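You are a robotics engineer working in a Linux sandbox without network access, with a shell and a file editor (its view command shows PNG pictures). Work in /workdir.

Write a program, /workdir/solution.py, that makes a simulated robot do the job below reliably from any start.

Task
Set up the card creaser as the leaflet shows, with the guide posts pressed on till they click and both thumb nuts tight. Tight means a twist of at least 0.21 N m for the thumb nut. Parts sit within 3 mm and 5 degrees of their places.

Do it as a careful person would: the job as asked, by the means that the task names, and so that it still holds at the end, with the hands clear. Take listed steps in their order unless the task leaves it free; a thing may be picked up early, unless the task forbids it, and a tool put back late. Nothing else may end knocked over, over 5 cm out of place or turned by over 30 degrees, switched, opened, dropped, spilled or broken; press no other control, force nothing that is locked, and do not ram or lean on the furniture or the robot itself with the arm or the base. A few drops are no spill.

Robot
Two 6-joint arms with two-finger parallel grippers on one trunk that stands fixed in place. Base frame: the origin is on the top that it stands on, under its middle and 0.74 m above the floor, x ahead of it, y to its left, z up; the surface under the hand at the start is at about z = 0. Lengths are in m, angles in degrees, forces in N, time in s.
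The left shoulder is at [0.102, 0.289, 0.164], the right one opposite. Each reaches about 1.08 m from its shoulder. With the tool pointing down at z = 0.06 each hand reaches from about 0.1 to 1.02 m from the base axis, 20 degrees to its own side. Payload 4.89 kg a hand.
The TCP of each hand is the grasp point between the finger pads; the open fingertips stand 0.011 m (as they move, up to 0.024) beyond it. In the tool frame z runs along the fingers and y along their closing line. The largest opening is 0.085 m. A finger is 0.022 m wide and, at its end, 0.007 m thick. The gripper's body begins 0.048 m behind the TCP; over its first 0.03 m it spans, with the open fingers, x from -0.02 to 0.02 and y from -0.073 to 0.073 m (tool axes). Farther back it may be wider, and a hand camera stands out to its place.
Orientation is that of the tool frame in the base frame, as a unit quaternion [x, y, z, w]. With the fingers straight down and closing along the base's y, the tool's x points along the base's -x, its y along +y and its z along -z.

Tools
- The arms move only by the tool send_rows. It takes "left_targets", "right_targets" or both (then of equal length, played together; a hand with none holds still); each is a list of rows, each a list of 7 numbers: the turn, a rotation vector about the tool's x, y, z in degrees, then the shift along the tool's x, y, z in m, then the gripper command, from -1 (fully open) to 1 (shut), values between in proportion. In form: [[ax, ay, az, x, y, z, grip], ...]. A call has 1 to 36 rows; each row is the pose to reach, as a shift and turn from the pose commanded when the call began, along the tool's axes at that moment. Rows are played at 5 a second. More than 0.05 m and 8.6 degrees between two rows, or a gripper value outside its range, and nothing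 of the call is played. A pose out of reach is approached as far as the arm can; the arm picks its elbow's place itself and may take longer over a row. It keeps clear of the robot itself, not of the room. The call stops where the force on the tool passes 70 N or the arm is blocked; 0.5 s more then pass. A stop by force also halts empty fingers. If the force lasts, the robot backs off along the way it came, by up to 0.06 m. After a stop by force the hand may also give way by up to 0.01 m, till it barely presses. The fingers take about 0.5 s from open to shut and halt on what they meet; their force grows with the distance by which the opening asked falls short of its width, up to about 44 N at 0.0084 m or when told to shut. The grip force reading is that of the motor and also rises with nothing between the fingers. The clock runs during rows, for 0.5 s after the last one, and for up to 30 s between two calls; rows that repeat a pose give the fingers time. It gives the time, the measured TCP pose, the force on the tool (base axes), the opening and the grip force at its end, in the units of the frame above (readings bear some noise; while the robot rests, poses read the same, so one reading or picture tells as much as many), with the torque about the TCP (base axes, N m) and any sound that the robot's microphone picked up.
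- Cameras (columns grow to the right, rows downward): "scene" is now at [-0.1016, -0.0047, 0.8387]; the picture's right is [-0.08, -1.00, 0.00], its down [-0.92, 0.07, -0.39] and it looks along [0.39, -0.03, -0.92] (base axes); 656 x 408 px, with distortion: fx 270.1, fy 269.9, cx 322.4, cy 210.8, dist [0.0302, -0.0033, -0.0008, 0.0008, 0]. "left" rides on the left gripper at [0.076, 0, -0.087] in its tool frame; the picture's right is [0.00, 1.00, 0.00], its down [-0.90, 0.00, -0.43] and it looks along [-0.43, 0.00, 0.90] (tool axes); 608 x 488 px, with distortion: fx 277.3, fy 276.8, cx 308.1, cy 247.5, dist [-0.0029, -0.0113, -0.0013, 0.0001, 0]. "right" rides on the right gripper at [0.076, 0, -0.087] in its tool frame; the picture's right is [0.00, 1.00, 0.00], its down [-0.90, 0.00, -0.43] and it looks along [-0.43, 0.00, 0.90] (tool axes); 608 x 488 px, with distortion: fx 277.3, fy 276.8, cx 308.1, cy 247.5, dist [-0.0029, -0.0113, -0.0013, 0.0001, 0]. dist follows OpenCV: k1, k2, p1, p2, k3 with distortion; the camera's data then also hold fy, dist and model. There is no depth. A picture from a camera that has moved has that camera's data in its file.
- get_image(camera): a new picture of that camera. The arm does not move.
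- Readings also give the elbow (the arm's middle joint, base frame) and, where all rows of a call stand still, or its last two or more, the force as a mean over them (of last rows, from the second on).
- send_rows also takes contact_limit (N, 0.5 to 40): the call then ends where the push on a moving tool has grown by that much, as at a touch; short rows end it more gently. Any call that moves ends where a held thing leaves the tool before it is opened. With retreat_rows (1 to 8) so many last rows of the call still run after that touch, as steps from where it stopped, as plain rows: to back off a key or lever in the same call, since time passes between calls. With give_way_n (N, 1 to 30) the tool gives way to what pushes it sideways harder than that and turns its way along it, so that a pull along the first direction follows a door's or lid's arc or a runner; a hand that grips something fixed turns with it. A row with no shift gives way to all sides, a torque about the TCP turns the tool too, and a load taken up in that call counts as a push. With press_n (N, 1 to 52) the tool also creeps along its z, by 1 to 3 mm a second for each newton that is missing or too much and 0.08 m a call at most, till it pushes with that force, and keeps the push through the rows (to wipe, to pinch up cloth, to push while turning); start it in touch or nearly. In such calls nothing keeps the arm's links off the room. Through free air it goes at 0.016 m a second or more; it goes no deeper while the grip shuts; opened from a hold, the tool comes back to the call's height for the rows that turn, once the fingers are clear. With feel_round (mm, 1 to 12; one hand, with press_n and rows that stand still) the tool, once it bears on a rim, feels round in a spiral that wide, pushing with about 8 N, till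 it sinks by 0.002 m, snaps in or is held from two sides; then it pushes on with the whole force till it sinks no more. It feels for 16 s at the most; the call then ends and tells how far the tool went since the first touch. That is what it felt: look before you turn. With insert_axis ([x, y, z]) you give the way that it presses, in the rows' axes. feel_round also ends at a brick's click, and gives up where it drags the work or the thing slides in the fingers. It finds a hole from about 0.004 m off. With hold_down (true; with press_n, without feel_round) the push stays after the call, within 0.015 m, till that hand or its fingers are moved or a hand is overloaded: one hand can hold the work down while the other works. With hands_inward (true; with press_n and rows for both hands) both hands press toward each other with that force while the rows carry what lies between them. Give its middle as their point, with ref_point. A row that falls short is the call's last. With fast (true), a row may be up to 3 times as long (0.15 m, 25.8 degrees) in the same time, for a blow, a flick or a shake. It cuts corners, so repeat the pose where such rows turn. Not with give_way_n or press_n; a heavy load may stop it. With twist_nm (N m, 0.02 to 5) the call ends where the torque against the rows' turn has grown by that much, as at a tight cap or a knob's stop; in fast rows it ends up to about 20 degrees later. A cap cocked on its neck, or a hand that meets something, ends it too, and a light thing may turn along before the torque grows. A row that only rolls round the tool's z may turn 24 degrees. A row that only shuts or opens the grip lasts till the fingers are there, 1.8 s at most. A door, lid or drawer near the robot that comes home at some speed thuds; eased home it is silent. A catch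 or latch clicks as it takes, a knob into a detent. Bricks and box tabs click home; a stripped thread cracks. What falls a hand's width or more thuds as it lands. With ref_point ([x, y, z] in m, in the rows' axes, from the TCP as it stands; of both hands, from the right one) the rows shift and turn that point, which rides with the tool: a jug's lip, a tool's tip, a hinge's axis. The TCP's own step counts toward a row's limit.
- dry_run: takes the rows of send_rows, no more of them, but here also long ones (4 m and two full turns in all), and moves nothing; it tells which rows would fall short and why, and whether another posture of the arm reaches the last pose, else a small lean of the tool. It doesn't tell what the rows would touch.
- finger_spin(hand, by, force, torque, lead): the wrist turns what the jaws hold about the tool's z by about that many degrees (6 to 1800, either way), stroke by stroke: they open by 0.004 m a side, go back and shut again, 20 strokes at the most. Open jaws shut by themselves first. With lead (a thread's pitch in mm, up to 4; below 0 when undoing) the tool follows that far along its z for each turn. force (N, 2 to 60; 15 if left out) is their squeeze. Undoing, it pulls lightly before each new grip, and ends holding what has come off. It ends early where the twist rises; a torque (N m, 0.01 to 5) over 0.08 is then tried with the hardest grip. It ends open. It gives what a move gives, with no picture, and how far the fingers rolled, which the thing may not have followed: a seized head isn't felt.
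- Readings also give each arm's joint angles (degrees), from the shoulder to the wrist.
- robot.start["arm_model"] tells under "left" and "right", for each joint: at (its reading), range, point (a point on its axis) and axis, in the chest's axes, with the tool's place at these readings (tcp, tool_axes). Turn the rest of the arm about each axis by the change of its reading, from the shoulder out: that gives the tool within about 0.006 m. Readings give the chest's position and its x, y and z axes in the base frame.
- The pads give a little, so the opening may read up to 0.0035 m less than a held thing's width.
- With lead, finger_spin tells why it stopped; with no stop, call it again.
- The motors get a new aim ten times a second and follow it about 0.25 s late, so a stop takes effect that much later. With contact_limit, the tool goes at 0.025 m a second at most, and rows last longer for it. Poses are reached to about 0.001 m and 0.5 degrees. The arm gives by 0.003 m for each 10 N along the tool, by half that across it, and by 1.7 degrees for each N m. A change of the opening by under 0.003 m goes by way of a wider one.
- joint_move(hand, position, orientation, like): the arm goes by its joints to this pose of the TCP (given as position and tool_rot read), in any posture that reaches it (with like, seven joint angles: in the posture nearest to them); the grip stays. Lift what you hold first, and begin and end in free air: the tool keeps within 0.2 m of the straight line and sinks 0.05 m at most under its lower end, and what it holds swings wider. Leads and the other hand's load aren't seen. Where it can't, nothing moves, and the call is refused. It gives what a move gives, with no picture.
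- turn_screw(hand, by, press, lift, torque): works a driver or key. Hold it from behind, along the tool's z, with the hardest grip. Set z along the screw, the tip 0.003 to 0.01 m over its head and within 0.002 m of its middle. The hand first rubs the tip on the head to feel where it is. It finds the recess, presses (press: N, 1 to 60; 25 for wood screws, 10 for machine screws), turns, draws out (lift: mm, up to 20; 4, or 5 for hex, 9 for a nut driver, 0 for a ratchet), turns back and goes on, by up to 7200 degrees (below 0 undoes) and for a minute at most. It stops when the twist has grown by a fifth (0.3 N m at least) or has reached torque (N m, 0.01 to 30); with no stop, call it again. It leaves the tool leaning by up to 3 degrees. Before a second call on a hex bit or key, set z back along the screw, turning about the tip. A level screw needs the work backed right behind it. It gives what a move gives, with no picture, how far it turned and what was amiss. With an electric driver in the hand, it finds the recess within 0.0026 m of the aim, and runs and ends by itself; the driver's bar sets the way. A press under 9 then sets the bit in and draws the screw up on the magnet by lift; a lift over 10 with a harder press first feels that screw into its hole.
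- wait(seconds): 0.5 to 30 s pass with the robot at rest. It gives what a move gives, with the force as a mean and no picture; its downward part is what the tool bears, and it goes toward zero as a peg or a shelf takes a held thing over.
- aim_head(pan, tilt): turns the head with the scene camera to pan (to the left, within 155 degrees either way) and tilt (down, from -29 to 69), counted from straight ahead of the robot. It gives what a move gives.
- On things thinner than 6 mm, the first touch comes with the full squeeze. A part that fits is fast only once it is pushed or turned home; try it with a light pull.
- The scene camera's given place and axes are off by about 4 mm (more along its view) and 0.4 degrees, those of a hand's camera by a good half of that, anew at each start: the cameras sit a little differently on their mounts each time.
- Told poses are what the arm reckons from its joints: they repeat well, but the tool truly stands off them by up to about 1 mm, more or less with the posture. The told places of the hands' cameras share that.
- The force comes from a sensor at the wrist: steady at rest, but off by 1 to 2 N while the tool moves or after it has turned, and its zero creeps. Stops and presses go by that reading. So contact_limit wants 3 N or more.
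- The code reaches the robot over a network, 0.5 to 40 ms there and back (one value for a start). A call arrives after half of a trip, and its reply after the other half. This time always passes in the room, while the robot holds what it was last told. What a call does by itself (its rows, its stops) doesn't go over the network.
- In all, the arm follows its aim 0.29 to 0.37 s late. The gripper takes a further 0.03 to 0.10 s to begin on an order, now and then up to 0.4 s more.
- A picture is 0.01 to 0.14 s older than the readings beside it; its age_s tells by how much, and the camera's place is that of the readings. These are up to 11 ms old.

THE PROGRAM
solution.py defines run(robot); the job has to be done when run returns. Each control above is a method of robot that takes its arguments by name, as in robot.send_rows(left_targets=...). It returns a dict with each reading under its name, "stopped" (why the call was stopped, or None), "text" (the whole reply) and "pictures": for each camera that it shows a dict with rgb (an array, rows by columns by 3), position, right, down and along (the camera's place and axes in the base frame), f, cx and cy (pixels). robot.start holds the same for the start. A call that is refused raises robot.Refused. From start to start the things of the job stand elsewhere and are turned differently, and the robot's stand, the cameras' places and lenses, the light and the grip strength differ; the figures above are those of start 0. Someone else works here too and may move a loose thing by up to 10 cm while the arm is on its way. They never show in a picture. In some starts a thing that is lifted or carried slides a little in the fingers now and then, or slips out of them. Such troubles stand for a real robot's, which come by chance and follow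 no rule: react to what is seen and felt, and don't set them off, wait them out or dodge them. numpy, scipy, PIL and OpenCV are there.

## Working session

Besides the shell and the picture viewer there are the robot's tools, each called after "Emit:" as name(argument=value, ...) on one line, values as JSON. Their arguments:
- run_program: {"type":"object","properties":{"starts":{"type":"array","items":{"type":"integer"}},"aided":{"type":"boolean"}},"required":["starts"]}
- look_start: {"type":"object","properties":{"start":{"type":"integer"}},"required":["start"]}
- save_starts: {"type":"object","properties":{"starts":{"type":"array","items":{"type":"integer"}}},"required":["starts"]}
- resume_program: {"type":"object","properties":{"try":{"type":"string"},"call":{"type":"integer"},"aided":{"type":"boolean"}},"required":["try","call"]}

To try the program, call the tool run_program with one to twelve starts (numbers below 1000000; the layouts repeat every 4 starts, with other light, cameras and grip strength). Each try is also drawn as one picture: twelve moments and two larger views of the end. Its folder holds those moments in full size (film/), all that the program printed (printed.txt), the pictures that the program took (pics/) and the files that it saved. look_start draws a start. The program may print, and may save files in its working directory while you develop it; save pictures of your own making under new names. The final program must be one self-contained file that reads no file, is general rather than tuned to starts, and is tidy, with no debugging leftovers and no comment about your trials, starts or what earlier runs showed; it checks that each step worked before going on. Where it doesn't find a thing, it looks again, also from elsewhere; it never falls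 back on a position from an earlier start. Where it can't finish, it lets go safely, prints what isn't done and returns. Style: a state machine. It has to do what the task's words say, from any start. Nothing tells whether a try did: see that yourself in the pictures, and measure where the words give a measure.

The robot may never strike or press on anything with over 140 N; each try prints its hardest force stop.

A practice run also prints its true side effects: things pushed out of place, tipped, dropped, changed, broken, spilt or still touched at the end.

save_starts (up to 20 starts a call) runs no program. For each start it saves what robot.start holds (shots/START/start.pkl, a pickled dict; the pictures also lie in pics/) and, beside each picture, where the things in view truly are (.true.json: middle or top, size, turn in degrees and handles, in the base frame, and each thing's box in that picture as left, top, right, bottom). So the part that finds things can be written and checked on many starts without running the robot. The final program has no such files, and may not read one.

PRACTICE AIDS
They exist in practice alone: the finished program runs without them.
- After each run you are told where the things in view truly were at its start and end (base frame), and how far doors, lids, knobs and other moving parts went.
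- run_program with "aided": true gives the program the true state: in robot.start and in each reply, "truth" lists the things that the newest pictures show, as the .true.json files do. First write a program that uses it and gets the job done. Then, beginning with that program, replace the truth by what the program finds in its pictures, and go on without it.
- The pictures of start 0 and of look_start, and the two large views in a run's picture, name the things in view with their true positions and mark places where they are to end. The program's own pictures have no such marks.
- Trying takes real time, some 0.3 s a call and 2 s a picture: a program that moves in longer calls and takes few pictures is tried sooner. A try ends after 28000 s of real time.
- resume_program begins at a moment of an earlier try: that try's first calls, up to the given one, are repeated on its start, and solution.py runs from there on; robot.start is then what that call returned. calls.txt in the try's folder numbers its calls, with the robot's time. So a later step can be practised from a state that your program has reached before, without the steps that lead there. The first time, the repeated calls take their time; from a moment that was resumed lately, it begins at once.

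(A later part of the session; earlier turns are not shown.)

```bash
cd /workdir && sed -n 1,300p src/70_job.py
```

```text
# ---------------------------------------------------------------- the job

PALM_ON_STUD = 0.144                    # the lowest that the TCP can go over a shaft
CLEAR = OVER_ALL + 0.03                 # the height at which an empty hand passes over everything
NUT_PITCH_MM, NUT_RUN = 1.25, 0.008
NUT_TORQUE, PROOF_TORQUE = 0.3, 0.26    # in N m; 0.21 counts as tight
TRIES_PER_STEP = 24


class Job:
    """The state machine: each state does its piece of work and returns the next state."""

    def __init__(self, robot):
        self.robot = robot
        self.arms = [Arm(robot, "right"), Arm(robot, "left")]
        self.table = Table()
        self.todo = leaflet_steps()
        self.unproven = [step for step in self.todo if step.kind is NUT]
        self.rough_plate = self.part = self.grasp = self.held = self.seat = None
        self.tries = self.misses = 0

    def run(self):
        state = self.locate_plate
        while state:
            try:
                state = state()
            except (Trouble, self.robot.Refused, ValueError, cv2.error) as trouble:
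                print(f"{self.todo[0] if self.todo else 'finishing'}: {trouble}")
                state = self.after_trouble(state)

    # ------------------------------------------------------------ helpers

    @property
    def step(self):
        return self.todo[0]

    @property
    def hang(self):
        """How far what the hand carries can reach under the TCP."""
        return max(0.03, np.linalg.norm(self.held(self.step.kind.corners())[:, ::2], axis=1).max())

    @property
    def over_loose(self):
        """The level that clears every loose part, wherever it may have been moved to."""
        tops = [column_of(part.kind, part.pose).top for part in self.table.loose]
        return max(tops + [step.kind.height for step in self.todo[1:]] + [PIN_TOP]) + 0.012

    @property
    def entry(self):
        """The level at which the part meets its pins, shaft or stud."""
        return PIN_TOP if self.step.kind in (POST, GUIDE) else STUD_TOP if self.step.kind in (BAR, NUT) else SHOULDER

    def again(self, state):
        """Counts a try at the present step, and gives up after too many."""
        self.tries += 1
        return state if self.tries <= TRIES_PER_STEP else self.give_up

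    def other(self, arm):
        return self.arms[arm is self.arms[0]]

    def take_over(self, arm, idle_station="parked"):
        """Makes this arm the working one, with the other out of its way."""
        idle = self.other(arm)
        if idle.station is None and arm.station != "tucked":
            idle.stand_by("parked")
        if idle.station != idle_station or arm.station == "tucked":
            self.park_both()
            idle.stand_by(idle_station)
        self.arm, arm.station = arm, None

    def park_both(self):
        for arm in sorted(self.arms, key=lambda arm: arm.station == "tucked"):
            arm.stand_by("parked")

    def observe(self, view, area):
        kinds = [kind for kind in KINDS if any(step.kind is kind for step in self.todo)]
        return self.table.note(view, self.arm.plate, area, kinds)

    def known(self):
        return [part for part in self.table.loose if part.kind is self.step.kind]

    def look_toward(self, spot, bearings):
        """Looks at a spot of the table from high up, along the first bearing that the arm can take."""
        self.arm.set_opening(FULL_OPENING)
        for bearing in bearings:
            stand = Pose(vec(*spot[:2], 0.25) + turn("z", bearing).apply([0.05, 0, 0]), tool_turn(bearing))
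            way = self.arm.route([stand])
            if way:
                self.arm.move(*way)
                self.observe(self.arm.look(), square(spot, 0.22))
                return

    def rank_grasps(self, arm, part, leans, makeshift=False):
        """The grasps that leave room round the hand, best first."""
        obstacles = self.table.obstacles(arm.plate, but=part)
        over_it = arm is self.arm and gap(arm.pose.at, part.centre) < 0.03
        ranked = []
        for grasp in (makeshifts_of if makeshift else grasps_of)(part, leans):
            if not (arm.may_reach(grasp.tool) and arm.keeps_off(grasp.tool, obstacles)):
                continue
            points = grasp.tool(hand_points(grasp.opening))
            room = clearance(points, obstacles)
            if room < 0.003:
                grasp.opening = grasp.width + LETTING_GO
                if room < -0.003 or clearance(grasp.tool(hand_points(grasp.opening)), obstacles) < 0.001:
                    continue
            roll, yaw = arm.roll(grasp.tool)
            crowding = max(0, 0.25 - gap(grasp.tool(CAMERA_MOUNT.at), self.other(arm).base))
            turning = 0.2 * min(abs(yaw - arm.yaw), 30) if over_it else 0.02 * abs(yaw - self.fitting_yaw(self.step, arm))
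            if toward_leaflet(points) < 0.09:
                ranked.append((-1000 * min(room, 0.02) + 0.5 * abs(grasp.lean) - 0.1 * grasp.lean + 0.1 * max(0, abs(roll) - 120)
                               + 60 * (toward_leaflet(points) + crowding) + turning + grasp.flaw, grasp))
        return best_first(ranked)

    @staticmethod
    def fitting_yaw(step, arm):
        """The hand works across the shafts, with its camera on the outer side of the one that it fits to."""
        return arm.plate.yaw - 90 * (np.sign(step.seat.at[1]) or arm.side)

    def holds(self):
        return abs(self.arm.opening - self.grasp.width + 0.0008) < 0.003

    def see_held(self):
        """Measures the part in the fingers again; tells whether it is still there."""
        view = self.arm.look()
        if self.holds():
            self.held = find_held(view, self.step.kind, self.held)
        return self.holds()

    def sits_well(self):
        """Whether the part is held straight and deep enough to be fitted; a nut has to turn about the tool's axis."""
        kind = self.step.kind
        aside, _, sunk = self.held(kind.middle) - self.grasp.held(kind.middle)
        limits = (2.5, 0.0012, 0.003) if kind is NUT else (4, 0.003, kind.height - kind.grip - 0.005)
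        return not self.grasp.flaw and all(np.abs([swing_of(self.held), aside, sunk]) < limits)

    def tool_at(self, level):
        """The tool's pose that puts the held part straight over its seat, with its underside at that level."""
        return self.seat.moved(UP * (level - self.seat.at[2])) * self.held.inv()

    def threshold(self):
        """Where fitting begins: over the shafts, or for a part that goes on pins, low down beside its seat."""
        if self.entry > PIN_TOP:
            return self.tool_at(OVER_ALL)
        tool = self.tool_at(self.over_loose)
        across = tool.rot.apply([0, 1, 0])
        return tool.moved(0.05 * across * np.sign(across @ (self.seat.at - self.arm.plate.at)))

    def low_ways(self, goal):
        """Ways that keep the held part low, so that it can't fall far; it turns and changes level over a free spot."""
        arm, level = self.arm, self.over_loose + self.hang
        start, end = raised(arm.commanded, level), raised(goal, level)
        obstacles, loose = self.table.obstacles(arm.plate), [column_of(part.kind, part.pose) for part in self.table.loose]
        body = np.vstack([hand_points(self.grasp.width + LETTING_GO), self.held(self.step.kind.corners())])
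        room = min([0.008] + [clearance(pose(body), obstacles) - 0.001 for pose in (start, end)])
        reach = max(toward_leaflet(pose(body)) for pose in (start, end)) + 0.002

        def is_clear(pose):
            points = pose(body)
            return toward_leaflet(points) < reach and arm.keeps_off(pose, obstacles) and clearance(points, obstacles) > room

        costed = []
        for spot in SPOTS:
            free = clearance(spot[None], obstacles)
            if free > 0.025:
                track = np.vstack([np.linspace(pose.at * [1, 1, 0], spot, 12) for pose in (start, end)])
                costed.append((sum(gap(spot, pose.at) * pose.at[2] for pose in (start, end))
                               - 0.4 * min(free, 0.05) - 0.2 * min(clearance(track, loose), 0.03), spot))
        stops = [(start.at[2], start.rot), (level, start.rot), (level, end.rot), (end.at[2], end.rot)]
        for spot in best_first(costed):
            way = [start] + [Pose(spot + UP * height, rot) for height, rot in stops] + [end]
            if all(map(is_clear, arm.path(way, 0.02, 12))):
                yield way

    def laden_route(self, goals):
        return self.arm.route(goals, self.hang, self.low_ways(goals[0]))

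    def release_level(self):
        """How low the hand can take the part; on a shaft the palm meets the stud, and the part slides the rest."""
        level = self.seat.at[2]
        return level if self.step.kind in (POST, GUIDE) else level + max(0.0, PALM_ON_STUD - self.tool_at(level).at[2])

    def seats(self):
        """The turns in which the held part may go to its seat, best first."""
        arm, kind = self.arm, self.step.kind
        outer = self.fitting_yaw(self.step, arm)
        swings = np.arange(-15, 15.1, 1.5) if kind is POST else [0]
        seats = [Pose(arm.plate(self.step.seat.at), turn("z", outer + half + swing)) for half in (0, 180) for swing in swings]
        if kind is not POST:
            return seats
        hand = hand_points(self.grasp.width + LETTING_GO)
        columns = [column for column in self.table.fixed(arm.plate) if column.top > PIN_TOP]
        rooms = [clearance((seat * self.held.inv())(hand), columns) for seat in seats]
        return best_first((-room + 2e-6 * abs(wrap(seat.yaw - outer)), seat) for room, seat in zip(rooms, seats) if room > 0.001)

    def let_go(self):
        self.held = None
        self.arm.open(self.grasp.width + LETTING_GO)

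    # ------------------------------------------------------------ states: getting to know the table

    def locate_plate(self):
        self.rough_plate = find_plate(View(self.robot.start["pictures"]["scene"]), WORK_AREA)
        for pan, tilt in ((0, 67), (25, 55), (-25, 55)):
            if not self.rough_plate:
                self.park_both()
                self.robot.aim_head(pan=pan, tilt=tilt)
                self.rough_plate = find_plate(View(self.robot.get_image(camera="scene")["pictures"]["scene"]), WORK_AREA)
        if self.rough_plate:
            return self.calibrate_hands
        print("the base plate is nowhere to be seen")
        return self.give_up

    def calibrate_hands(self):
        """Each hand looks at the plate from four sides, which also shows the parts round it."""
        arm = next((arm for arm in self.arms[::-1] if arm.plate is None), None)
        if arm is None:
            return self.choose
        self.take_over(arm)
        views = []
        for yaw in (-90, 0, 90, 180):
            arm.travel(self.rough_plate * Pose(UP * 0.235, tool_turn(-arm.side * yaw)), hang=0.02)
            views.append(arm.look())
        found = [plate for plate in (find_plate(view, square(self.rough_plate.at, 0.04)) for view in views) if plate]
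        if not found:
            raise Trouble(f"the {arm.name} camera doesn't show the base plate")
        plate, mount = calibrate(views, Pose(np.mean([plate.at for plate in found], axis=0), found[0].rot))
        if min(view.agreement(PLATE, plate)[0] for view in views) < 0.55:
            self.rough_plate = found[0]
            raise Trouble(f"the {arm.name} camera's views of the base plate don't agree")
        arm.plate, arm.mount, self.rough_plate = plate, mount, plate
        for view in views:
            self.observe(view, WORK_AREA)
        self.look_toward(plate.at + vec(0.03, 0.2 * arm.side, 0), [arm.side * bearing for bearing in (90, 45, 0)])
        return self.calibrate_hands

    def search_near(self):
        """Looks for the part round the place where it was last."""
        last, yaw = self.part.centre, self.arm.yaw
        self.table.forget(self.part)
        self.arm.rise(CLEAR)
        for swing in (0, 120, -120):
            self.look_toward(last, [yaw + swing, yaw + 1.5 * swing + 30])
            if any(gap(part.centre, last) < 0.15 for part in self.known()):
                return self.choose
        return self.search_table if self.step.kind in self.table.fallen else self.choose

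    def search_table(self):
        """Looks all over the table, till it shows a part of the kind that wasn't known."""
        count, middle = len(self.known()), self.arm.plate.at
        side = np.sign(self.step.seat.at[1]) or self.arm.side
        spots = [vec(x, y, 0) for x, y in product((0.38, 0.13), (-0.28, -0.08, 0.16, 0.34))]
        spots.sort(key=lambda spot: (side * spot[1] < 0, -spot[0], abs(spot[1])))
        for spot in spots + [vec(0.4, -0.6, 0), vec(0.4, 0.5, 0)]:
            near = min(self.arms, key=lambda arm: gap(arm.base, spot))
            crossing = gap(near.base, spot) < 0.25
            self.take_over(self.other(near) if crossing else near, "tucked" if crossing else "parked")
            self.look_toward(spot + 0.25 * (middle - spot), heading(spot - middle) + vec(0, 45, -45, 90, -90, 180))
            if len(self.known()) > count:
                break
        if self.known():
            return self.choose
        if self.step.kind not in self.table.fallen:
            self.table.fallen.add(self.step.kind)
            return self.search_table
        print(f"no {self.step.kind.name} is to be seen")
        return self.give_up

    # ------------------------------------------------------------ states: fetching a part

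    def choose(self):
        if not self.todo:
            return self.prove_tight
        if not self.known():
            return self.again(self.search_table)
        side = np.sign(self.step.seat.at[1])
        self.part = max(self.known(), key=lambda part: side * part.centre[1] + 4 * min(part.score - part.kind.sure, 0.12))
        return self.again(self.approach)

    def approach(self):
        """Brings a hand over the part: the near one, else the far one, with the fingers leaning if need be."""
        near = min(self.arms, key=lambda arm: gap(arm.base, self.part.centre))
        far, leaning, any_lean = self.other(near), (15, -15, 30, -30), range(-45, 46, 15)
        options = [(near, RIGHTING), (far, RIGHTING)] if self.part.pose.tilt > 45 else []
        options += [(near, (0,)), (far, (0,)), (far, leaning), (near, leaning)]
        makeshifts = [(near, any_lean), (far, any_lean)]
        for arm, leans in makeshifts + options if self.misses > 2 else options + makeshifts:
            for self.grasp in self.rank_grasps(arm, self.part, leans, leans is any_lean)[:16]:
                self.take_over(arm, "parked" if arm is near else "tucked")
                way = arm.route([hover_over(self.grasp.tool), self.grasp.tool, raised(self.grasp.tool, CLEAR + 0.03)])
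                if way:
                    arm.set_opening(self.grasp.opening)
                    arm.move(*way[:-2])
                    return self.aim
        self.table.forget(self.part)
        raise Trouble("no hand can get at it")
```

```bash
cd /workdir && sed -n 300,580p src/70_job.py
```

```text
    def aim(self):
        """Looks at the part from close over it, since it may have been moved."""
        last, view = self.part, self.arm.look()
        leeway = 0.01 if last.pose.tilt < 10 else 0.02
        seen = [part for part in self.observe(view, square(last.centre, 0.13))
                if part.kind is last.kind and gap(part.centre, last.centre) < leeway]
        self.table.remember(last)
        if last.lying and all(part.score < last.score - 0.1 for part in seen):
            again, agreement = fit_again(view, last)
            seen = [again] if agreement > 0.5 else seen
        seen = seen or self.table.find(view, self.arm.plate, square(last.centre, 0.8 * leeway), [last.kind], 0.4)
        if not seen:
            return self.missed
        self.table.forget(last)
        self.part = seen[0]
        self.table.remember(self.part)
        grasps = self.rank_grasps(self.arm, self.part, [self.grasp.lean], self.grasp.flaw > 0)
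        for grasp in grasps[:3] if self.grasp.flaw or self.part.axis @ last.axis > 0.7 else ():
            shift, swing = self.arm.off(hover_over(grasp.tool))
            if shift < 1.5 * leeway and swing < 10 and self.arm.can_follow([hover_over(grasp.tool), grasp.tool]):
                self.grasp = grasp
                return self.pick
        return self.again(self.approach)

    def pick(self):
        """Comes down round the part, and closes if it is still there."""
        arm, tool = self.arm, self.grasp.tool
        arm.set_opening(self.grasp.opening)
        arm.move(hover_over(tool))
        if not arm.lower(tool):
            return self.missed
        if not self.grasp.flaw:
            again, agreement = fit_again(arm.look(), self.part)
            shift = np.linalg.norm(again.centre - self.part.centre)
            if agreement < (0.6 if self.part.pose.tilt < 10 else 0.35) or shift > 0.004:
                return self.missed
            tool = tool.moved(again.centre - self.part.centre)
            if shift > 0.0006:
                arm.lower(tool)
        arm.open(0)
        if not self.holds():
            print(f"{self.step}: the fingers didn't close on it")
            arm.open(self.grasp.opening)
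            return self.missed
        offset = arm.pose.inv()((tool * self.grasp.held).at) - self.grasp.held.at
        self.held = self.grasp.held.moved(offset * [1, 0, 1])
        self.table.forget(self.part)
        self.misses = 0
        return self.carry

    def missed(self):
        """The part isn't as it was thought to be: it was moved or has tipped over, or it leans on something."""
        self.misses += 1
        if self.misses > 1:
            self.table.fallen.add(self.step.kind)
        return self.search_near

    def carry(self):
        """Takes the part to the creaser and measures how it sits in the fingers there."""
        if not self.sits_well():
            return self.set_down
        for self.seat in self.seats()[:8]:
            way = self.laden_route([self.threshold(), self.tool_at(self.release_level())])
            if way:
                self.arm.move(*way[:-1])
                if not self.see_held():
                    return self.lost
                return self.fit_part if self.sits_well() else self.set_down
        return self.set_down

    def placings(self):
        """Poses of the tool that rest the held part on a free spot: as upright as the hand can lean it, else as it lay."""
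        arm, kind = self.arm, self.step.kind
        swing = swing_of(self.held)
        righted = min((swing, swing - 90 * np.sign(swing), wrap(swing - 180)), key=lambda lean: abs(lean) > 55)
        obstacles, hand = self.table.obstacles(arm.plate), hand_points(self.grasp.width + LETTING_GO)
        spots = self.table.free_spots(arm.plate, arm.pose.at, self.arms)[:30]
        leans = [self.grasp.lean] if self.grasp.flaw else [righted, self.grasp.lean]
        for lean, spot, turned in product(leans, spots, (0, 45, -45, 90, -90, 135, -135, 180)):
            rest = kind.resting(tool_turn(arm.yaw + turned, lean) * self.held.rot)
            part = Sighting(kind, rest.moved(spot), 1.0, 0.3, self.part.proof)
            tool = part.pose * self.held.inv()
            points = np.vstack([tool(hand), part.pose(kind.corners())])
            near = min(self.arms, key=lambda each: gap(each.base, spot))
            if (arm.may_reach(tool) and arm.keeps_off(tool, obstacles) and clearance(points, obstacles) > 0.01
                    and toward_leaflet(points) < 0.02
                    and self.rank_grasps(near, part, (0,) if part.pose.tilt < 45 else RIGHTING)):
                yield tool, part

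    def set_down(self):
        """Puts the held part down, to take it afresh."""
        for tool, part in self.placings():
            way = self.laden_route([tool.moved(UP * 0.02), tool])
            if way:
                self.arm.move(*way[:-1])
                if not self.holds():
                    return self.lost
                self.arm.lower(tool.moved(-UP * 0.004), 0.003, 4)
                self.let_go()
                self.table.remember(part)
                self.arm.move(hover_over(self.arm.commanded))
                return self.choose
        print(f"{self.step}: there is no free spot to put it down")
        return self.give_up

    def lost(self):
        """The part has left the fingers: it may have dropped toward its seat, or it lies somewhere, any way up."""
        print(f"{self.step}: it slipped out of the fingers")
        self.let_go()
        self.table.fallen.add(self.step.kind)
        if gap(self.arm.pose.at, self.arm.plate(self.step.seat.at)) < 0.006:
            self.part = Sighting(self.step.kind, self.seat, 0.0)
            return self.feel_for_it
        self.part = Sighting(self.step.kind, Pose((self.part.centre + self.arm.pose.at) / 2), 0.0)
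        return self.search_near

    def feel_for_it(self):
        """Feels whether a part that dropped over its seat is caught where it goes on, and takes it again if so."""
        arm, kind = self.arm, self.step.kind
        level = self.entry - {POST: 0.003, NUT: 0.005}.get(kind, 0)
        caught = self.seat.moved(UP * (level - self.seat.at[2])) * self.grasp.held.inv()
        if kind in (POST, NUT) or arm.pose.at[2] > caught.at[2] - 0.003:
            arm.lower(caught)
            arm.open(0)
            if self.holds():
                self.held = self.grasp.held
                return self.again(self.tighten if kind is NUT else self.carry)
            self.let_go()
        return self.search_near if kind in (POST, NUT) else self.check

    # ------------------------------------------------------------ states: fitting a part

    def fit_part(self):
        """Lowers the part onto its pins, shaft or stud, and feels for the way in where it catches."""
        arm, kind = self.arm, self.step.kind
        entry = self.entry
        goal = STUD_TOP - 0.004 if kind is NUT else self.release_level()
        bottom = self.tool_at(goal if goal > self.seat.at[2] and kind is not NUT else goal - 0.003)

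        def short_by():
            return (arm.pose * self.held).at[2] - goal

        def stuck():
            return self.holds() and ("snap" not in arm.heard if kind is POST else short_by() > 0.002)

        arm.heard = ""
        arm.move(self.threshold())
        if entry == PIN_TOP:
            arm.lower(self.tool_at(self.over_loose))
        if arm.lower(self.tool_at(entry + 0.006)):
            arm.lower(bottom, 0.004 if entry == SHOULDER else 0.002, 4)
        if (arm.pose * self.held).at[2] > max(entry, STUD_TOP * (entry == SHOULDER)) + 0.01:
            return self.draw_back if self.holds() else self.lost
        if stuck() and entry != SHOULDER:
            arm.press({POST: 16, NUT: 6}.get(kind, 10), 7)
        for width in (3,) if entry == PIN_TOP else (3, 5):
            if stuck() and short_by() > 0.002:
                arm.press({POST: 20, NUT: 8}.get(kind, 10), 3, feel_round=width)
            if stuck() and entry == SHOULDER:
                arm.lower(arm.commanded.moved(UP * (bottom.at[2] - arm.commanded.at[2])), limit=6)
        for force in (22, 35):
            if stuck() and kind is POST and short_by() < 0.004:
                arm.press(force, 6)
        if not self.holds():
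            return self.lost
        if stuck():
            return self.draw_back
        if kind is NUT:
            return self.tighten
        self.let_go()
        return self.check

    def draw_back(self):
        """Lifts a part that didn't seem to go on, to try again; one that stands a light pull is on after all."""
        if self.arm.pull(self.arm.pose.at[2] + 0.012) or not self.holds():
            print(f"{self.step}: it didn't go on")
            self.arm.rise(self.tool_at(OVER_ALL).at[2])
            return self.again(self.carry if self.tries % 2 else self.set_down)
        if self.step.kind is NUT:
            return self.again(self.tighten)
        self.let_go()
        return self.check

    def tighten(self):
        """Screws the nut down till the twist rises; one that binds high up, or doesn't take, comes off again."""
        arm = self.arm
        arm.press(6, 3)
        top = max(arm.pose.at[2], self.tool_at(self.seat.at[2] + NUT_RUN).at[2])
        held, self.held = self.held, None
        for _ in range(5):
            stopped = arm.spin(900, NUT_PITCH_MM, torque=NUT_TORQUE)
            if stopped or top - arm.pose.at[2] > NUT_RUN + 0.003:
                break
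        if "torque asked for" in stopped and top - arm.pose.at[2] > NUT_RUN - 0.003:
            return self.check
        for _ in range(5):
            if arm.pose.at[2] < top + 0.001 and "come off" in arm.spin(-900, NUT_PITCH_MM, torque=2 * NUT_TORQUE):
                break
        arm.open(0)
        self.held = held
        return self.draw_back if self.holds() else self.lost

    def check(self):
        """Looks at the part from beside the creaser, from up to three places: it has to be in its seat."""
        arm = self.arm
        arm.rise(CLEAR)
        arm.set_opening(FULL_OPENING)
        seat, start = arm.plate * self.step.seat, arm.commanded
        for aside in (vec(0.05, 0, 0), vec(0.07, 0.05, 0), vec(0.03, -0.05, 0)):
            way = arm.route([start * Pose(aside)])
            if way:
                arm.move(*way)
            if is_seated(arm.look(), self.step.kind, seat):
                print(f"{self.step}: done")
                self.table.done.append(self.todo.pop(0))
                self.part, self.tries = None, 0
                return self.choose
        print(f"{self.step}: it isn't in its seat")
        self.table.fallen.add(self.step.kind)
        self.part = Sighting(self.step.kind, seat, 0.0)
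        return self.again(self.search_near)

    def prove_tight(self):
        """With both nuts on, takes hold of each again and measures the twist that it stands."""
        if not self.unproven:
            return self.finish
        arm, step, width = self.arm, self.unproven[-1], NUT.size[0]
        at = arm.plate(step.seat.at) + UP * (NUT.grip + fingertip(width))
        for yaw in self.fitting_yaw(step, arm) + vec(0, 180):
            tool = Pose(at, tool_turn(yaw))
            way = arm.route([raised(tool, CLEAR), tool, Pose(at, tool_turn(yaw - 20))])
            if way:
                arm.set_opening(width + 0.01)
                arm.move(*way[:-2])
                arm.lower(tool)
                if arm.stands_twist(width, PROOF_TORQUE):
                    print(f"{step}: it stands a twist of {PROOF_TORQUE} N m")
                    self.unproven.pop()
                else:
                    arm.spin(720, NUT_PITCH_MM, torque=NUT_TORQUE)
                arm.open(width + 0.01)
                arm.rise(CLEAR)
                break
        return self.again(self.prove_tight) if self.unproven else self.finish

    # ------------------------------------------------------------ states: ending

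    def after_trouble(self, failed):
        if failed in (self.give_up, self.finish):
            return self.finish if failed == self.give_up else None
        if self.held is not None:
            return self.again(self.set_down if self.holds() else self.lost)
        if failed in (self.check, self.tighten):
            return self.again(self.check)
        if all(arm.plate for arm in self.arms):
            return self.again(self.choose)
        return self.again(self.calibrate_hands if self.rough_plate else self.locate_plate)

    def give_up(self):
        """Puts down what the hand still holds, if it can where that was taken from."""
        arm = self.arm
        if self.held is not None and self.holds():
            arm.move(*(arm.route([hover_over(self.grasp.tool)], self.hang) or [arm.commanded]))
            arm.lower(arm.commanded.moved(UP * (self.grasp.tool.at[2] - arm.commanded.at[2])))
            self.let_go()
        return self.finish

    def finish(self):
        left = [str(step) for step in self.todo] or [f"tightening the {step}" for step in self.unproven]
        print("not done: " + ", ".join(left) if left else "the card creaser is set up")
        self.park_both()
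        return None


def run(robot):
    Job(robot).run()
```

```bash
cd /workdir && python3 elb.py | cut -c1-200 | head -50; cat exp_tuck.py; cat hook_drop.py; cat build.sh
```

```text
[0.1254 0.4213 0.5839] [0.125, 0.414, 0.5841]
22.7 [-0.2076  0.6455  0.4052] -40.12862896532171
-22.7 [-0.2445  0.2327  0.3938] 31.60468321597365
20 0.34 0.38 [0.4253 0.4104 0.38  ] [-0.0786  0.3696  0.5626] [0.2855 0.5021 0.622 ]
20 0.3 0.68 [0.3877 0.3967 0.68  ] [0.0537 0.4177 0.5889] [0.2479 0.4884 0.922 ]
20 0.24 0.7 [0.3314 0.3762 0.7   ] [0.0333 0.4103 0.588 ] [0.1916 0.4679 0.942 ]
0 0.24 0.7 [0.3   0.286 0.7  ] [0.0315 0.42   0.588 ] [0.2   0.42  0.942]
-20 0.24 0.7 [0.2397 0.212  0.7   ] [0.0333 0.4297 0.588 ] [0.1916 0.3721 0.942 ]
-45 0.24 0.7 [0.135  0.1555 0.7   ] [0.0399 0.4401 0.588 ] [0.159 0.321 0.942]
-70 0.24 0.7 [0.0162 0.1486 0.7   ] [0.0503 0.4467 0.588 ] [0.1079 0.2884 0.942 ]
-90 0.24 0.7 [-0.074  0.18   0.7  ] [0.06   0.4485 0.588 ] [0.06  0.28  0.942]
016_start25 (np.float64(0.546), 'pick', '0.0686, 0.0995, 0.1144') 0.548
016_start27 (np.float64(0.539), 'check', '0.1895, 0.1003, 0.2446') 0.492
016_start29 (np.float64(0.603), 'search_table', '0.1098, 0.1295, 0.2512') 0.546
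016_start30 (np.float64(0.54), 'check', '0.1888, 0.1007, 0.2453') 0.574
016_start31 (np.float64(0.539), 'check', '0.1895, 0.1002, 0.2447') 0.492
016_start32 (np.float64(0.54), 'check', '0.1887, 0.1009, 0.2452') 0.571
016_start33 (np.float64(0.604), 'search_table', '0.1095, 0.1305, 0.2495') 0.546
016_start34 (np.float64(0.538), 'check', '0.1901, 0.0993, 0.2453') 0.576
017_start0/ (np.float64(0.477), 'calibrate_hands', '0.2381, 0.0385, 0.2354') 0.492
017_start1/ (np.float64(0.604), 'search_table', '0.109, 0.1311, 0.2498') 0.554
017_start2/ (np.float64(0.48), 'calibrate_hands', '0.2471, 0.0496, 0.2345') 0.492
017_start27 (np.float64(0.604), 'search_table', '0.1098, 0.1309, 0.2492') 0.554
017_start4/ (np.float64(0.605), 'search_table', '0.1084, 0.1316, 0.2504') 0.572
017_start5/ (np.float64(0.599), 'carry', '0.0682, 0.0991, 0.2647') 0.555
018_start0/ (np.float64(0.539), 'check', '0.1894, 0.0996, 0.2447') 0.572
018_start1/ (np.float64(0.604), 'search_table', '0.1095, 0.131, 0.2496') 0.554
018_start2/ (np.float64(0.48), 'calibrate_hands', '0.2474, 0.0502, 0.2345') 0.492
018_start3/ (np.float64(0.604), 'search_table', '0.1088, 0.1312, 0.2495') 0.554
018_start6/ (np.float64(0.484), 'calibrate_hands', '0.2467, 0.0567, 0.2348') 0.492
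018_start7/ (np.float64(0.605), 'search_table', '0.1084, 0.1315, 0.2499') 0.553
019_start0/ (np.float64(0.605), 'search_table', '0.108, 0.1316, 0.2503') 0.571
019_start1/ (np.float64(0.553), 'check', '0.1397, 0.0806, 0.245') 0.546
019_start2/ (np.float64(0.54), 'check', '0.1895, 0.1012, 0.2448') 0.575
019_start3/ (np.float64(0.604), 'search_table', '0.109, 0.1309, 0.2497') 0.554
019_start6/ (np.float64(0.54), 'check', '0.1884, 0.0996, 0.2451') 0.576
019_start7/ (np.float64(0.54), 'check', '0.1884, 0.1005, 0.2448') 0.554
021_start1/ (np.float64(0.549), 'pick', '0.0685, 0.1011, 0.1152') 0.547
021_start3/ (np.float64(0.54), 'check', '0.1885, 0.0997, 0.2451') 0.539
021_start40 (np.float64(0.539), 'check', '0.1887, 0.0994, 0.245') 0.572
021_start46 (np.float64(0.539), 'check', '0.1898, 0.0992, 0.2455') 0.575
023_start0/ (np.float64(0.477), 'calibrate_hands', '0.2377, 0.0383, 0.235') 0.492
023_start2/ (np.float64(0.48), 'calibrate_hands', '0.2471, 0.0496, 0.2347') 0.493
023_start5/ (np.float64(0.481), 'calibrate_hands', '0.2466, 0.0516, 0.2345') 0.492
023_start6/ (np.float64(0.484), 'calibrate_hands', '0.2474, 0.0573, 0.2357') 0.492

def run(robot):
    L,R=Arm(robot,'left'),Arm(robot,'right')
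    for idle,arm in ((L,R),(R,L)):
        s=idle.side
        arm.stand_by('parked'); idle.stand_by('parked'); idle.stand_by('tucked')
        arm.station=None
        arm.move(Pose(vec(0.25,0.12*s,0.27),tool_turn(60*s)))
        done=[]
        for tuck in (-45,-70,-95):
            p=idle.outpost(tuck,0.24,0.7)
            if not idle.can_follow([p]): print('tuck',tuck,'not reachable'); break
            idle.move(p); done.append(p); print(idle.name,'tuck',tuck)
            for x in (0.16,0.12,0.08,0.04,0.0,-0.04):
                row=[]
                for y in (0.14,0.2,0.26,0.3,0.34):
                    ok=''
                    for yaw in ((0,90,180) if s>0 else (90,)):
                        T=Pose(vec(x,y*s,0.03),tool_turn(yaw*s))
                        ok+='#' if arm.can_follow([Pose(arm.commanded.at,T.rot),raised(T,0.25),T]) else '.'
                    row.append(ok)
                print('%5.2f'%x,' '.join(row))
        arm.move(arm.outpost(20,0.34,0.38)); arm.station='parked'
        idle.move(*done[::-1]); idle.stand_by('parked')


def HOOK(j):
    seed=int(abs(j.arms[0].pose.at[0]*1e4+j.arms[1].pose.at[1]*1e4)+j.robot.start['pictures']['scene']['rgb'][:20,:20].sum())
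    rng=np.random.default_rng(seed+SEED); w=np.array([3,3,3,2,2,.5,.5,2,2,.5,.5,1,1,1,2,2]); want={}
    for n in rng.choice(16,NDROP,replace=False,p=w/w.sum()): want[int(n)]='carry' if rng.random()<0.55 else 'fit_part'
    say('DROP at',want)
    play=Arm.play
    def p(self,poses,**o):
        n=len(j.table.done)
        if want.get(n)==CUR['state'] and len(poses)>(6 if CUR['state']=='carry' else 3):
            del want[n]; k=int(rng.integers(1,len(poses)-1)); play(self,poses[:k],**o); g=self.grip
            self.set_opening(self.opening+0.006); play(self,[self.commanded]*2); self.grip=g; play(self,[self.commanded]*3)
            say('>> DROPPED',j.step,self.pose.at); raise Trouble('test drop')
        return play(self,poses,**o)
    Arm.play=p
SEED,NDROP=2,4
#!/bin/bash
# usage: build.sh [extra dev files...]
cd /workdir; cat src/[0-9]*.py > sol.py; cat sol.py "$@" > solution.py
```

```bash
cd /workdir && cat dev.py; cat tune2.py; cat evn.py; cat evs.py; cat ex46.py
```

```text
# ================= development logging only =================
import re, pickle, time, traceback
np.set_printoptions(precision=4, suppress=True, linewidth=200)
LOG=[]; TXT=[]; CUR={'state':None,'truth':None,'job':None}
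def say(*a): TXT.append(' '.join(map(str,a)))
_print=print
def print(*a):
    say(">>",*a)
    if not str(a[0]).endswith((": done","N m","test drop")): _print(str(a[0])[:90])
class Proxy:
    def __init__(s,r): s._r=r; s.start=r.start; s.Refused=r.Refused; s.t=0; s.n=0
    def __getattr__(s,name):
        f=getattr(s._r,name)
        def call(**kw):
            try: rep=f(**kw)
            except s.Refused as e: say('  REFUSED',name,e); raise
            s.n+=1
            j=CUR['job']
            if rep.get('truth'): CUR['truth']=rep['truth']
            if j.held is not None and j.todo and rep.get('truth') and j.arm.name+'_position' in rep:
                T=Pose(np.array(rep[j.arm.name+'_position']),Rot.from_quat(rep[j.arm.name+'_tool_rot'])); k=j.step.kind
                c=[t for t in rep['truth'] if t['name']==k.name]
                if c:
                    t=min(c,key=lambda t:np.linalg.norm(t['centre']-T.at)); d=(T.inv()(np.array(t['centre']))-j.grasp.held(k.middle))*1000
                    CUR['dev']=d,t['tilt']
                    if np.abs(d).max()>2.6 or t['tilt']>4: say('      true slide',np.round(d,1),t['tilt'])
            if name=='get_image':
                p=dict(rep['pictures'][kw['camera']]); p['rgb']=cv2.imencode('.png',p['rgb'])[1]
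                a=[a for a in j.arms if a.name==kw['camera']]
                e=dict(state=CUR['state'],step=str(j.todo[0]) if j.todo else None,cam=kw['camera'],pic=p,truth=rep.get('truth'),t=s.t,ndone=len(j.table.done))
                P=lambda q: None if q is None else (q.at,q.rot.as_quat())
                if a: a=a[0]; e.update(tcp=a.pose.at,opening=a.opening,mount=P(a.mount),plate=P(a.plate),held=P(j.held),part=None if j.part is None else P(j.part.pose))
                LOG.append(e); say('  #%d pic'%s.n,len(LOG)-1)
            elif name=='dry_run':
                if 'every row' not in rep['text']: say('  dry:',re.sub(r'row \d+(, \d+)+ ','',rep['text'])[:130].replace('\n',' | '))
            elif name!='wait':
                s.t=rep['time_s']; n='left' if 'left_targets' in kw or kw.get('hand')=='left' else 'right'
                std=('time_s','left','right','chest','head','stops so','truth')
                ex=[l.replace('the force on the tool changed by as much as was asked','TOUCH').replace('; the commanded pose now lies on the row\'s line, as far along as the tool got','')[:130] for l in rep['text'].split('\n') if not l.startswith(std)]
                o={k:v for k,v in kw.items() if 'targets' not in k and k not in('insert_axis','hand')}
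                R=Rot.from_quat(rep[n+'_tool_rot'])
                say('  #%d'%s.n,s.t,n[0],len(kw.get(n+'_targets',[])),o or '',rep[n+'_position'],'yaw %.1f tilt %.1f'%(wrap(heading(R.apply([0,1,0]))-90),180-Pose(0,R).tilt),'F',rep.get(n+'_mean force',rep[n+'_ft_force']),'Tz',rep[n+'_ft_torque'][2],'w',rep[n+'_grip_width'],ex or '')
            return rep
        return call
def _wrap(name):
    f=getattr(Job,name)
    def g(self):
        CUR['state']=name; say('==',name,self.todo[0] if self.todo else '',self.tries)
        if name in('approach','aim','pick') and self.part: say('  part',self.part.centre,'tilt %.0f'%self.part.pose.tilt,'%.2f'%self.part.score,'head %.0f proof %.2f'%(self.part.facing,self.part.proof))
        if name=='pick': say('  grasp lean',self.grasp.lean,'flaw',self.grasp.flaw)
        r=f(self)
        if name in('calibrate_hands','search_table'):
            for p in self.table.loose: say('    map',p.kind.name,p.centre,'%.0f %.0f %.2f %.2f'%(p.pose.yaw,p.pose.tilt,p.score,p.range))
            for a in self.arms:
                if a.plate: say('    plate',a.name,a.plate.at,'%.2f'%a.plate.yaw,a.mount.at-CAMERA_MOUNT.at)
        return r
    setattr(Job,name,g)
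for _n in 'locate_plate calibrate_hands search_near search_table give_up choose approach aim pick carry set_down lost fit_part draw_back tighten check finish prove_tight feel_for_it missed'.split():
    if hasattr(Job,_n): _wrap(_n)
_fh=find_held
def find_held(view,kind,expected,*a):
    r=_fh(view,kind,expected,*a)
    say('  HELD',kind.name,expected.at*1000,None if r is None else ((r.at-expected.at)*1000,'swing %.1f'%(180-r.tilt),np.round(view.agreement(kind.model,view.tool*r),2)))
    return r
_fr=fit_again
def fit_again(view,part):
    r=_fr(view,part)
    say('  JUDGE',(r[0].centre-part.centre)*1000,np.round(r[1],2))
    return r
_is=is_seated
def is_seated(view,kind,seat):
    r=_is(view,kind,seat); say('  CHECK',r,np.round(view.agreement(kind.model,seat),2)); return r
def run(robot):
    j=CUR['job']=Job(Proxy(robot))
    if 'HOOK' in globals(): HOOK(j)
    try: j.run()
    except Exception: say(traceback.format_exc()); _print(traceback.format_exc()[-120:])
    open('log.txt','w').write('\n'.join(TXT)); pickle.dump(LOG,open('log.pkl','wb'))
from tune import *
def local(v,model,pose,half=4,step=0.0015):
    best=(-1,None); c=pose(NUT.middle)
    for flip,dy in itertools.product((0,180),(-8,0,8)):
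        p0=Pose(c,turn('z',flip+dy))*Pose(-c)*pose
        _,uv,n,w,_=v.trace(model,p0); sh=np.array([(a*step,b*step,0) for a in range(-half,half+1) for b in range(-half,half+1)])
        duv=v.project(c+sh)-v.project(c)
        U=(uv[None]+duv[:,None]).reshape(-1,2); N=np.tile(n,(len(sh),1))
        L=v.edge_profiles(model,U,N,vec(-0.7,0,0.7))[1].max(1).reshape(len(sh),-1)@w/max(w.sum(),1e-6)
        k=L.argmax()
        if L[k]>best[0]: best=(L[k],p0.moved(sh[k]))
    return best
def trial2(model,verbose=False):
    NUT.outline=model; rest,yaws=NUT.postures(True)[2]; R=[]
    for run,i,v,t,f,P,tr in V:
        ps=likely_poses(v,model,rest,yaws,square(t['centre'],0.02),40)[:2]
        if not ps: R.append((0,99,99,99,0,v.tool.at[2]<0.2)); continue
        sc,p=max((local(v,model,p) for p in ps),key=lambda o:o[0]); s=Sighting(NUT,p,sc)
        d=turn('z',-f).apply(s.centre-t['centre'])*1000; R.append((s.score,abs(d[0]),abs(d[1]),abs(wrap(s.facing-f,180)),abs(wrap(s.facing-f))<90,v.tool.at[2]<0.2))
        if verbose: print(run,i,np.round(R[-1],2),'%.2f'%gap(v.camera.at,t['centre']))
    R=np.array(R,float); good=(R[:,1]<7)&(R[:,2]<7)&(R[:,3]<15); out=''
    for c in (0,1):
        m=R[:,5]==c; g=m&good
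        out+=' %s good %d/%d end %d score %.2f/%.2f lat %.1f |'%(('far','near')[c],g.sum(),m.sum(),R[g,4].sum(),*np.percentile(R[g,0] if g.any() else [0],[20,50]),np.median(R[g,2]))
    return out+' bad %s'%(np.round(np.sort(R[~good,0])[-3:],2))
if __name__=='__main__':
    for p in [(0.007,.5,1,1),(0.015,.5,.7,1),(0.03,.5,.7,1),(0.015,.5,1.5,1.5),(0.015,.3,2,2),(0.03,.3,2,2),(0.05,.3,2,2)]: print(p,trial2(mk(*p)),flush=True)
from evs import *
import evs,sol
ALL=list(D)
def both(name='thumb nut',v=False):
    D[:]=[d for d in ALL if not(d[0]=='019_start7' and d[3]['centre'][2]>0.025) and d[0]!='018_start0']; ev(name,v)
    D[:]=[d for d in ALL if (d[0]=='019_start7' and d[3]['centre'][2]>0.025) or d[0]=='018_start0']; ev(name)
if __name__=='__main__': both(v=True)
from lg import *
import collections,sys
D=pickle.load(open('oddset.pkl','rb')); K={k.name:k for k in KINDS}
def ev(name,verbose=False):
    C=collections.defaultdict(collections.Counter); sc=collections.defaultdict(list); k=K[name]
    for run,i,e,t in D:
        if t['name']!=name: continue
        T=Table(); T.fallen={k}; T.done=leaflet_steps()[:e['ndone']]; v=view(e)
        S=[s for s in T.find(v,PP(e['plate']),square(t['centre'],0.025),[k]) if gap(s.centre,t['centre'])<0.03]
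        key=int(round(t['tilt']/45)*45); obl='obl' if v.tool.tilt<170 else 'top'
        if not S: r='miss'
        else:
            s=S[0]; d=abs(s.pose.tilt-t['tilt']); d=d if k.underside else min(d,abs(180-s.pose.tilt-t['tilt']))
            r=('ok' if np.linalg.norm(s.centre-t['centre'])<0.004 else 'off') if d<30 else 'as%.0f'%s.pose.tilt
            sc[key,r].append(s.score)
        C[key,obl][r]+=1
        if verbose and r!='ok': print(run,i,e['state'],obl,t['tilt'],r,[(np.round((s.centre-t['centre'])*1000),round(s.score,2)) for s in S[:1]])
    for key in sorted(C): print(name,key,dict(C[key]))
    print({k:(round(min(v),2),round(float(np.median(v)),2),round(max(v),2)) for k,v in sorted(sc.items())})
if __name__=='__main__':
    for n in sys.argv[2:]: ev(n,sys.argv[1]=='v')
from lg import *
ims=[]
for run in ('021_start46','021_start3','021_start40','021_start1'):
    L=log(run); n=0
    for i,e in enumerate(L):
        if 'tcp' not in e or e['state'] not in('aim','search_near','search_table') or not e['step'].startswith('thumb'): continue
        for t in e['truth']:
            if t['name']=='thumb nut' and t['centre'][2]<0.02 and gap(t['centre'],e['tcp'])<0.2:
                v=view(e); T=Table(); T.fallen={NUT}; T.done=leaflet_steps()[:e['ndone']]
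                S=T.find(v,PP(e['plate']),square(t['centre'],0.01),[NUT])
                info='%s %d T%.0f '%(run[9:],i,t['tilt'])+(' '.join('%.0f s%.2f p%.2f'%(s.pose.tilt,s.score,s.proof) for s in S))
                u,w=v.project(np.array(t['centre']))[0].astype(int)
                if not(0<u<608 and 0<w<488): continue
                im=cv2.copyMakeBorder(pic(e)['rgb'][...,::-1],40,40,40,40,0)[w:w+80,u:u+80]
                im=cv2.resize(im,None,fx=2.6,fy=2.6,interpolation=cv2.INTER_CUBIC); cv2.putText(im,info,(2,12),0,0.4,(0,0,255),1); ims.append(im)
    log.__globals__['_c'].clear()
sheet(ims[:42],7)
```

```bash
cd /workdir && ls runs/021_start40; cat runs/021_start40/printed.txt | head -30; cat drops.py; python3 drops.py 021_start40 021_start1 021_start3 021_start46; cat lg.py; cat after.sh
```

```text
calls.txt
film
film.png
log.pkl
log.txt
pics
printed.txt
solution.py
yellow spacer on the amber side: the left hand didn't get where it was sent: stopped in ro
yellow spacer on the amber side: it slipped out of the fingers
thumb nut on the black side: the left hand didn't get where it was sent: stopped in row 8 
thumb nut on the black side: it slipped out of the fingers
the card creaser is set up
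import re,glob,sys
from lg import *
for f in sorted(sum([glob.glob('runs/%s*/log.txt'%r) for r in sys.argv[1:]],[])):
    L=open(f).read().split('\n'); run=f.split('/')[1]; E=log(run); pos=None
    for i,l in enumerate(L):
        m=re.match(r'  #\d+ [\d.]+ [lr] \d+ .*?\[([-\d., e]+)\] yaw',l)
        if m: pos=np.array(eval('['+m.group(1)+']'))
        if 'slipped out' in l:
            name=[k.name for k in KINDS if k.name in l][0]; nat='forced' if any('DROPPED' in x for x in L[max(0,i-4):i]) else 'natural'
            pics=[int(x.split()[-1]) for x in L[i:] if re.match(r'  #\d+ pic',x)][:6]; got=None
            prev=[int(x.split()[-1]) for x in L[:i] if re.match(r'  #\d+ pic',x)]
            old=[t['centre'] for p in prev for t in (E[p]['truth'] or []) if t['name']==name]
            for p in pics:
                c=[t for t in (E[p]['truth'] or []) if t['name']==name and all(np.linalg.norm(np.subtract(t['centre'],o))>0.002 for o in old)]
                if c: got=c[0]; break
            pl=PP(E[pics[0]]['plate']) if pics else None
            print(run,nat,name,'from',np.round(pos,2),'r=%.2f'%gap(pos,pl.at) if pl else '', 'to',None if not got else (np.round(got['centre'],3),'tilt %.0f'%got['tilt'],'went %.2f'%gap(got['centre'],pos)))
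    _=log.__globals__['_c'].clear()
021_start1 natural guide post from [ 0.27 -0.11  0.13] r=0.16 to (array([ 0.271, -0.109,  0.024]), 'tilt 0', 'went 0.00')
021_start1 natural ridged wheel from [0.27 0.21 0.12] r=0.16 to (array([0.268, 0.282, 0.007]), 'tilt 0', 'went 0.08')
021_start1 natural thumb nut from [ 0.24 -0.11  0.07] r=0.16 to (array([ 0.227, -0.108,  0.009]), 'tilt 0', 'went 0.01')
021_start3 natural guide post from [ 0.36 -0.07  0.13] r=0.16 to (array([ 0.36 , -0.14 ,  0.024]), 'tilt 0', 'went 0.07')
021_start3 natural thumb nut from [0.27 0.19 0.09] r=0.14 to (array([0.218, 0.219, 0.009]), 'tilt 180', 'went 0.06')
021_start3 natural thumb nut from [0.38 0.18 0.04] r=0.19 to (array([0.358, 0.292, 0.009]), 'tilt 180', 'went 0.12')
021_start3 natural thumb nut from [0.39 0.3  0.25] r=0.29 to (array([0.369, 0.271, 0.009]), 'tilt 0', 'went 0.03')
021_start3 natural thumb nut from [ 0.22 -0.06  0.24] r=0.11 to (array([ 0.224, -0.066,  0.015]), 'tilt 90', 'went 0.01')
021_start40 natural yellow spacer from [0.26 0.08 0.24] r=0.03 to (array([0.342, 0.135, 0.009]), 'tilt 0', 'went 0.10')
021_start40 natural thumb nut from [ 0.16 -0.15  0.07] r=0.21 to (array([ 0.117, -0.212,  0.009]), 'tilt 0', 'went 0.08')
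021_start46 natural thumb nut from [0.16 0.21 0.07] r=0.18 to (array([0.049, 0.259, 0.009]), 'tilt 180', 'went 0.13')
import pickle, sys, cv2, numpy as np
from sol import *
np.set_printoptions(precision=4, suppress=True, linewidth=200)
def PP(q): return None if q is None else Pose(np.array(q[0]), Rot.from_quat(q[1]))
_c={}
def log(run):
    if run not in _c:
        import glob
        _c[run]=pickle.load(open(glob.glob('/workdir/runs/%s*/log.pkl'%run)[0] if '_' not in run else '/workdir/runs/%s/log.pkl'%run,'rb'))
    return _c[run]
def pic(e):
    p=dict(e['pic']); p['rgb']=cv2.imdecode(p['rgb'],1); return p
def view(e):
    return View(pic(e), e['tcp'], PP(e['mount']), e['opening']) if 'tcp' in e else View(pic(e))
def draw(e, models=(), crop=None, scale=2, label=None):
    v=view(e); im=cv2.resize(pic(e)['rgb'][...,::-1].copy(),None,fx=scale,fy=scale,interpolation=cv2.INTER_CUBIC)
    for m,pose,col in models:
        _,uv,n,w,_=v.trace(m,pose)
        for p,ww in zip(uv,w):
            if ww>0: cv2.circle(im,tuple(np.round((p+0.5)*scale-0.5).astype(int)),1,col,-1)
    if crop: x0,y0,x1,y1=[int(c*scale) for c in crop]; im=im[y0:y1,x0:x1]
    if 'tcp' in e: im=im[::-1,::-1].copy()
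    if label: cv2.putText(im,label,(3,14),0,0.45,(0,0,255),1)
    return im
def sheet(ims, cols=3, name='v/a.png'):
    h=max(i.shape[0] for i in ims); w=max(i.shape[1] for i in ims)
    ims=[cv2.copyMakeBorder(i,0,h-i.shape[0],0,w-i.shape[1],0) for i in ims]
    while len(ims)%cols: ims.append(np.zeros_like(ims[0]))
    cv2.imwrite('/workdir/'+name,np.vstack([np.hstack(ims[i:i+cols]) for i in range(0,len(ims),cols)]))
def kind_of(e): return [k for k in KINDS if e['step'].startswith(k.name)][0]
#!/bin/bash
# after.sh run pattern n
sed -n "/$2/,\$p" runs/$1/log.txt | uniq | grep -v "dry:\|true slide\|== choose" | sed 's/; the commanded pose.*//; s/ (\(right\|left\) hand)//; s/on the [a-z]* side//' | cut -c1-${W:-200} | head -${3:-40}
```

```bash
cd /workdir && cat tune.py; cat bore.py; cat det3.py
```

```text
from evs import *
import re,itertools
F={}
for r in ('023_start0','023_start2','023_start6'): F[r]=float(re.search(r'LAID.*\] (\S+)',open('runs/%s/log.txt'%r).read())[1])
V=[]
for run,i,e,t in D:
    if t['name']=='thumb nut' and abs(t['tilt']-90)<3 and t['centre'][2]<0.02 and (run in F or run=='021_start3' and 88<=i<122):
        v=view(e)
        if v.tool.tilt>170:
            T=Table(); T.done=leaflet_steps()[:e['ndone']]; T.mask_creaser(v,PP(e['plate']))
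            V.append((run,i,v,t,F.get(run,48 if i<104 else 0),PP(e['plate']),e['truth']))
del D[:]
def trial(model,verbose=False,wide=False):
    NUT.outline=model; rest,yaws=NUT.postures(True)[2]; R=[]; ph=[]
    for run,i,v,t,f,P,tr in V:
        area=square(v.tool.at,0.22) if wide else square(t['centre'],0.025)
        ps=[p for p in likely_poses(v,model,rest,yaws,area,40) if is_borne(p,NUT,0,P,True) and has_colour(v,NUT,p)]
        S=sorted([judge(v,NUT,p) for p in ps[:10]],key=lambda s:-s.score)
        near=[s for s in S if gap(s.centre,t['centre'])<0.02]; far=[s for s in S if all(gap(s.centre,x['centre'])>0.04 for x in tr if x['name'] in K)]
        if far: ph.append(far[0].score)
        if near:
            s=near[0]; d=turn('z',-f).apply(s.centre-t['centre'])*1000; R.append((s.score,abs(d[0]),abs(d[1]),abs(wrap(s.facing-f,180)),abs(wrap(s.facing-f))<90,v.tool.at[2]<0.2))
        else: R.append((0,99,99,99,0,v.tool.at[2]<0.2))
        if verbose: print(run,i,np.round(R[-1],2),'%.2f'%gap(v.camera.at,t['centre']))
    R=np.array(R,float); good=(R[:,1]<7)&(R[:,2]<7)&(R[:,3]<15); out=''
    for c in (0,1):
        m=R[:,5]==c; g=m&good
        out+=' %s good %d/%d end %d score %.2f/%.2f lat %.1f |'%(('far','near')[c],g.sum(),m.sum(),R[g,4].sum(),*np.percentile(R[g,0] if g.any() else [0],[20,50]),np.median(R[g,2]))
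    return out+' bad %s phantom %s'%(np.round(np.sort(R[~good,0])[-3:],2),np.round(np.sort(ph)[-3:],2))
def mk(faint,knurl,flank,boss,rim=0.7): return Model([Cylinder(0.0147,0.005,0.017,(0,0.0045),weights=(1,flank,rim)),Knurl(0.0147,0.005,0.017,knurl),Boss(0.009,0,0.005,(0.0045,0),weights=(1,boss,boss))],BY_SHADE,faint)
if __name__=='__main__':
    for p in [(0.007,1,.7,1),(0.015,1,.7,1),(0.03,1,.7,1),(0.015,.5,.7,1),(0.015,.5,1.5,1.5),(0.03,.5,1.5,1.5),(0.03,.3,1,1),(0.015,0,1,1)]: print(p,trial(mk(*p)),flush=True)
from evn import *
B=Model([Cylinder(0.0045,0,0.017,weights=(1,0,0))],BY_SHADE)
import collections; R=collections.defaultdict(list)
for run,i,e,t in ALL:
    if t['name']!='thumb nut': continue
    v=view(e); T=Table(); T.done=leaflet_steps()[:e['ndone']]; T.mask_creaser(v,PP(e['plate']))
    S=find_parts(v,[NUT],square(t['centre'],0.015),PP(e['plate']),{NUT})
    hard=t['centre'][2]>0.025 or 100<t['tilt']<170
    st=[s for s in S if not s.lying]; ly=[s for s in S if s.lying]
    key=round(t['tilt']/90)*90
    if st:
        s=max(st,key=lambda s:s.score)
        if s.score>0.5: R['standing on',key,hard].append((round(s.score,2),round(v.agreement(B,s.pose)[0],2)))
    if ly:
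        s=max(ly,key=lambda s:s.score)
        if v.tool.tilt>170 and s.score>0.3: R['lying on',key,hard].append((round(s.score,2),int(np.linalg.norm(s.centre-t['centre'])*1000),round(s.facing)) if key==90 else round(s.score,2))
for k in sorted(R): print(k,R[k])
# detection on logged pictures against the truth
from lg import *
import sys, time, collections, lg
K={k.name:k for k in KINDS}; C=collections.Counter()
for run in sys.argv[2:]:
    L=log(run); steps=leaflet_steps(); fall=set()
    for i,e in enumerate(L):
        if 'tcp' not in e or not e.get('truth') or e['state'] not in ('aim','search_near','search_table','calibrate_hands'): continue
        P=PP(e['plate'] or next(x['plate'] for x in L if x['cam']==e['cam'] and x.get('plate')))
        v=View(pic(e),e['tcp'],PP(next(x['mount'] for x in L if x['cam']==e['cam'] and x.get('plate'))),e['opening'])
        T=Table(); T.done=steps[:e['ndone']]; kinds=list({s.kind for s in steps[e["ndone"]:]})
        odd=[t for t in e['truth'] if t['name'] in K and t['tilt']>8 and not (t['tilt']>170 and not K[t['name']].underside)]
        if sys.argv[1]=='odd':
            if not odd or e['state']=='calibrate_hands': continue
            T.fallen={K[t['name']] for t in odd}
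        area=WORK_AREA if e['state']=='calibrate_hands' else square(e['tcp'],0.13 if e['state']=='aim' else 0.25)
        t0=time.time(); S=T.find(v,P,area,kinds); dt=time.time()-t0
        for s in S:
            m=[t for t in e['truth'] if t['name']==s.kind.name and gap(t['centre'],s.centre)<0.008]
            if not m: print(run,i,'FALSE',s.kind.name,s.centre,round(s.pose.tilt),'%.2f'%s.score); C['false']+=1
            elif m[0] in odd: print(run,i,e['state'],s.kind.name,'err',np.round((s.centre-m[0]['centre'])*1000),'tilt',round(s.pose.tilt),m[0]['tilt'],'head %.0f %.2f'%(heading(s.axis),s.score),'%.1fs'%dt)
            else: C['ok']+=1
        for t in odd:
            if gap(t['centre'],e['tcp'])<0.12 and not any(gap(t['centre'],s.centre)<0.008 for s in S): print(run,i,e['state'],'MISSED',t['name'],[(np.round((s.centre-t['centre'])*1000),round(s.pose.tilt),round(s.score,2)) for s in T.find(v,P,square(t['centre'],0.008),[K[t['name']]],0.4)])
    lg._c.clear()
print(C)
```

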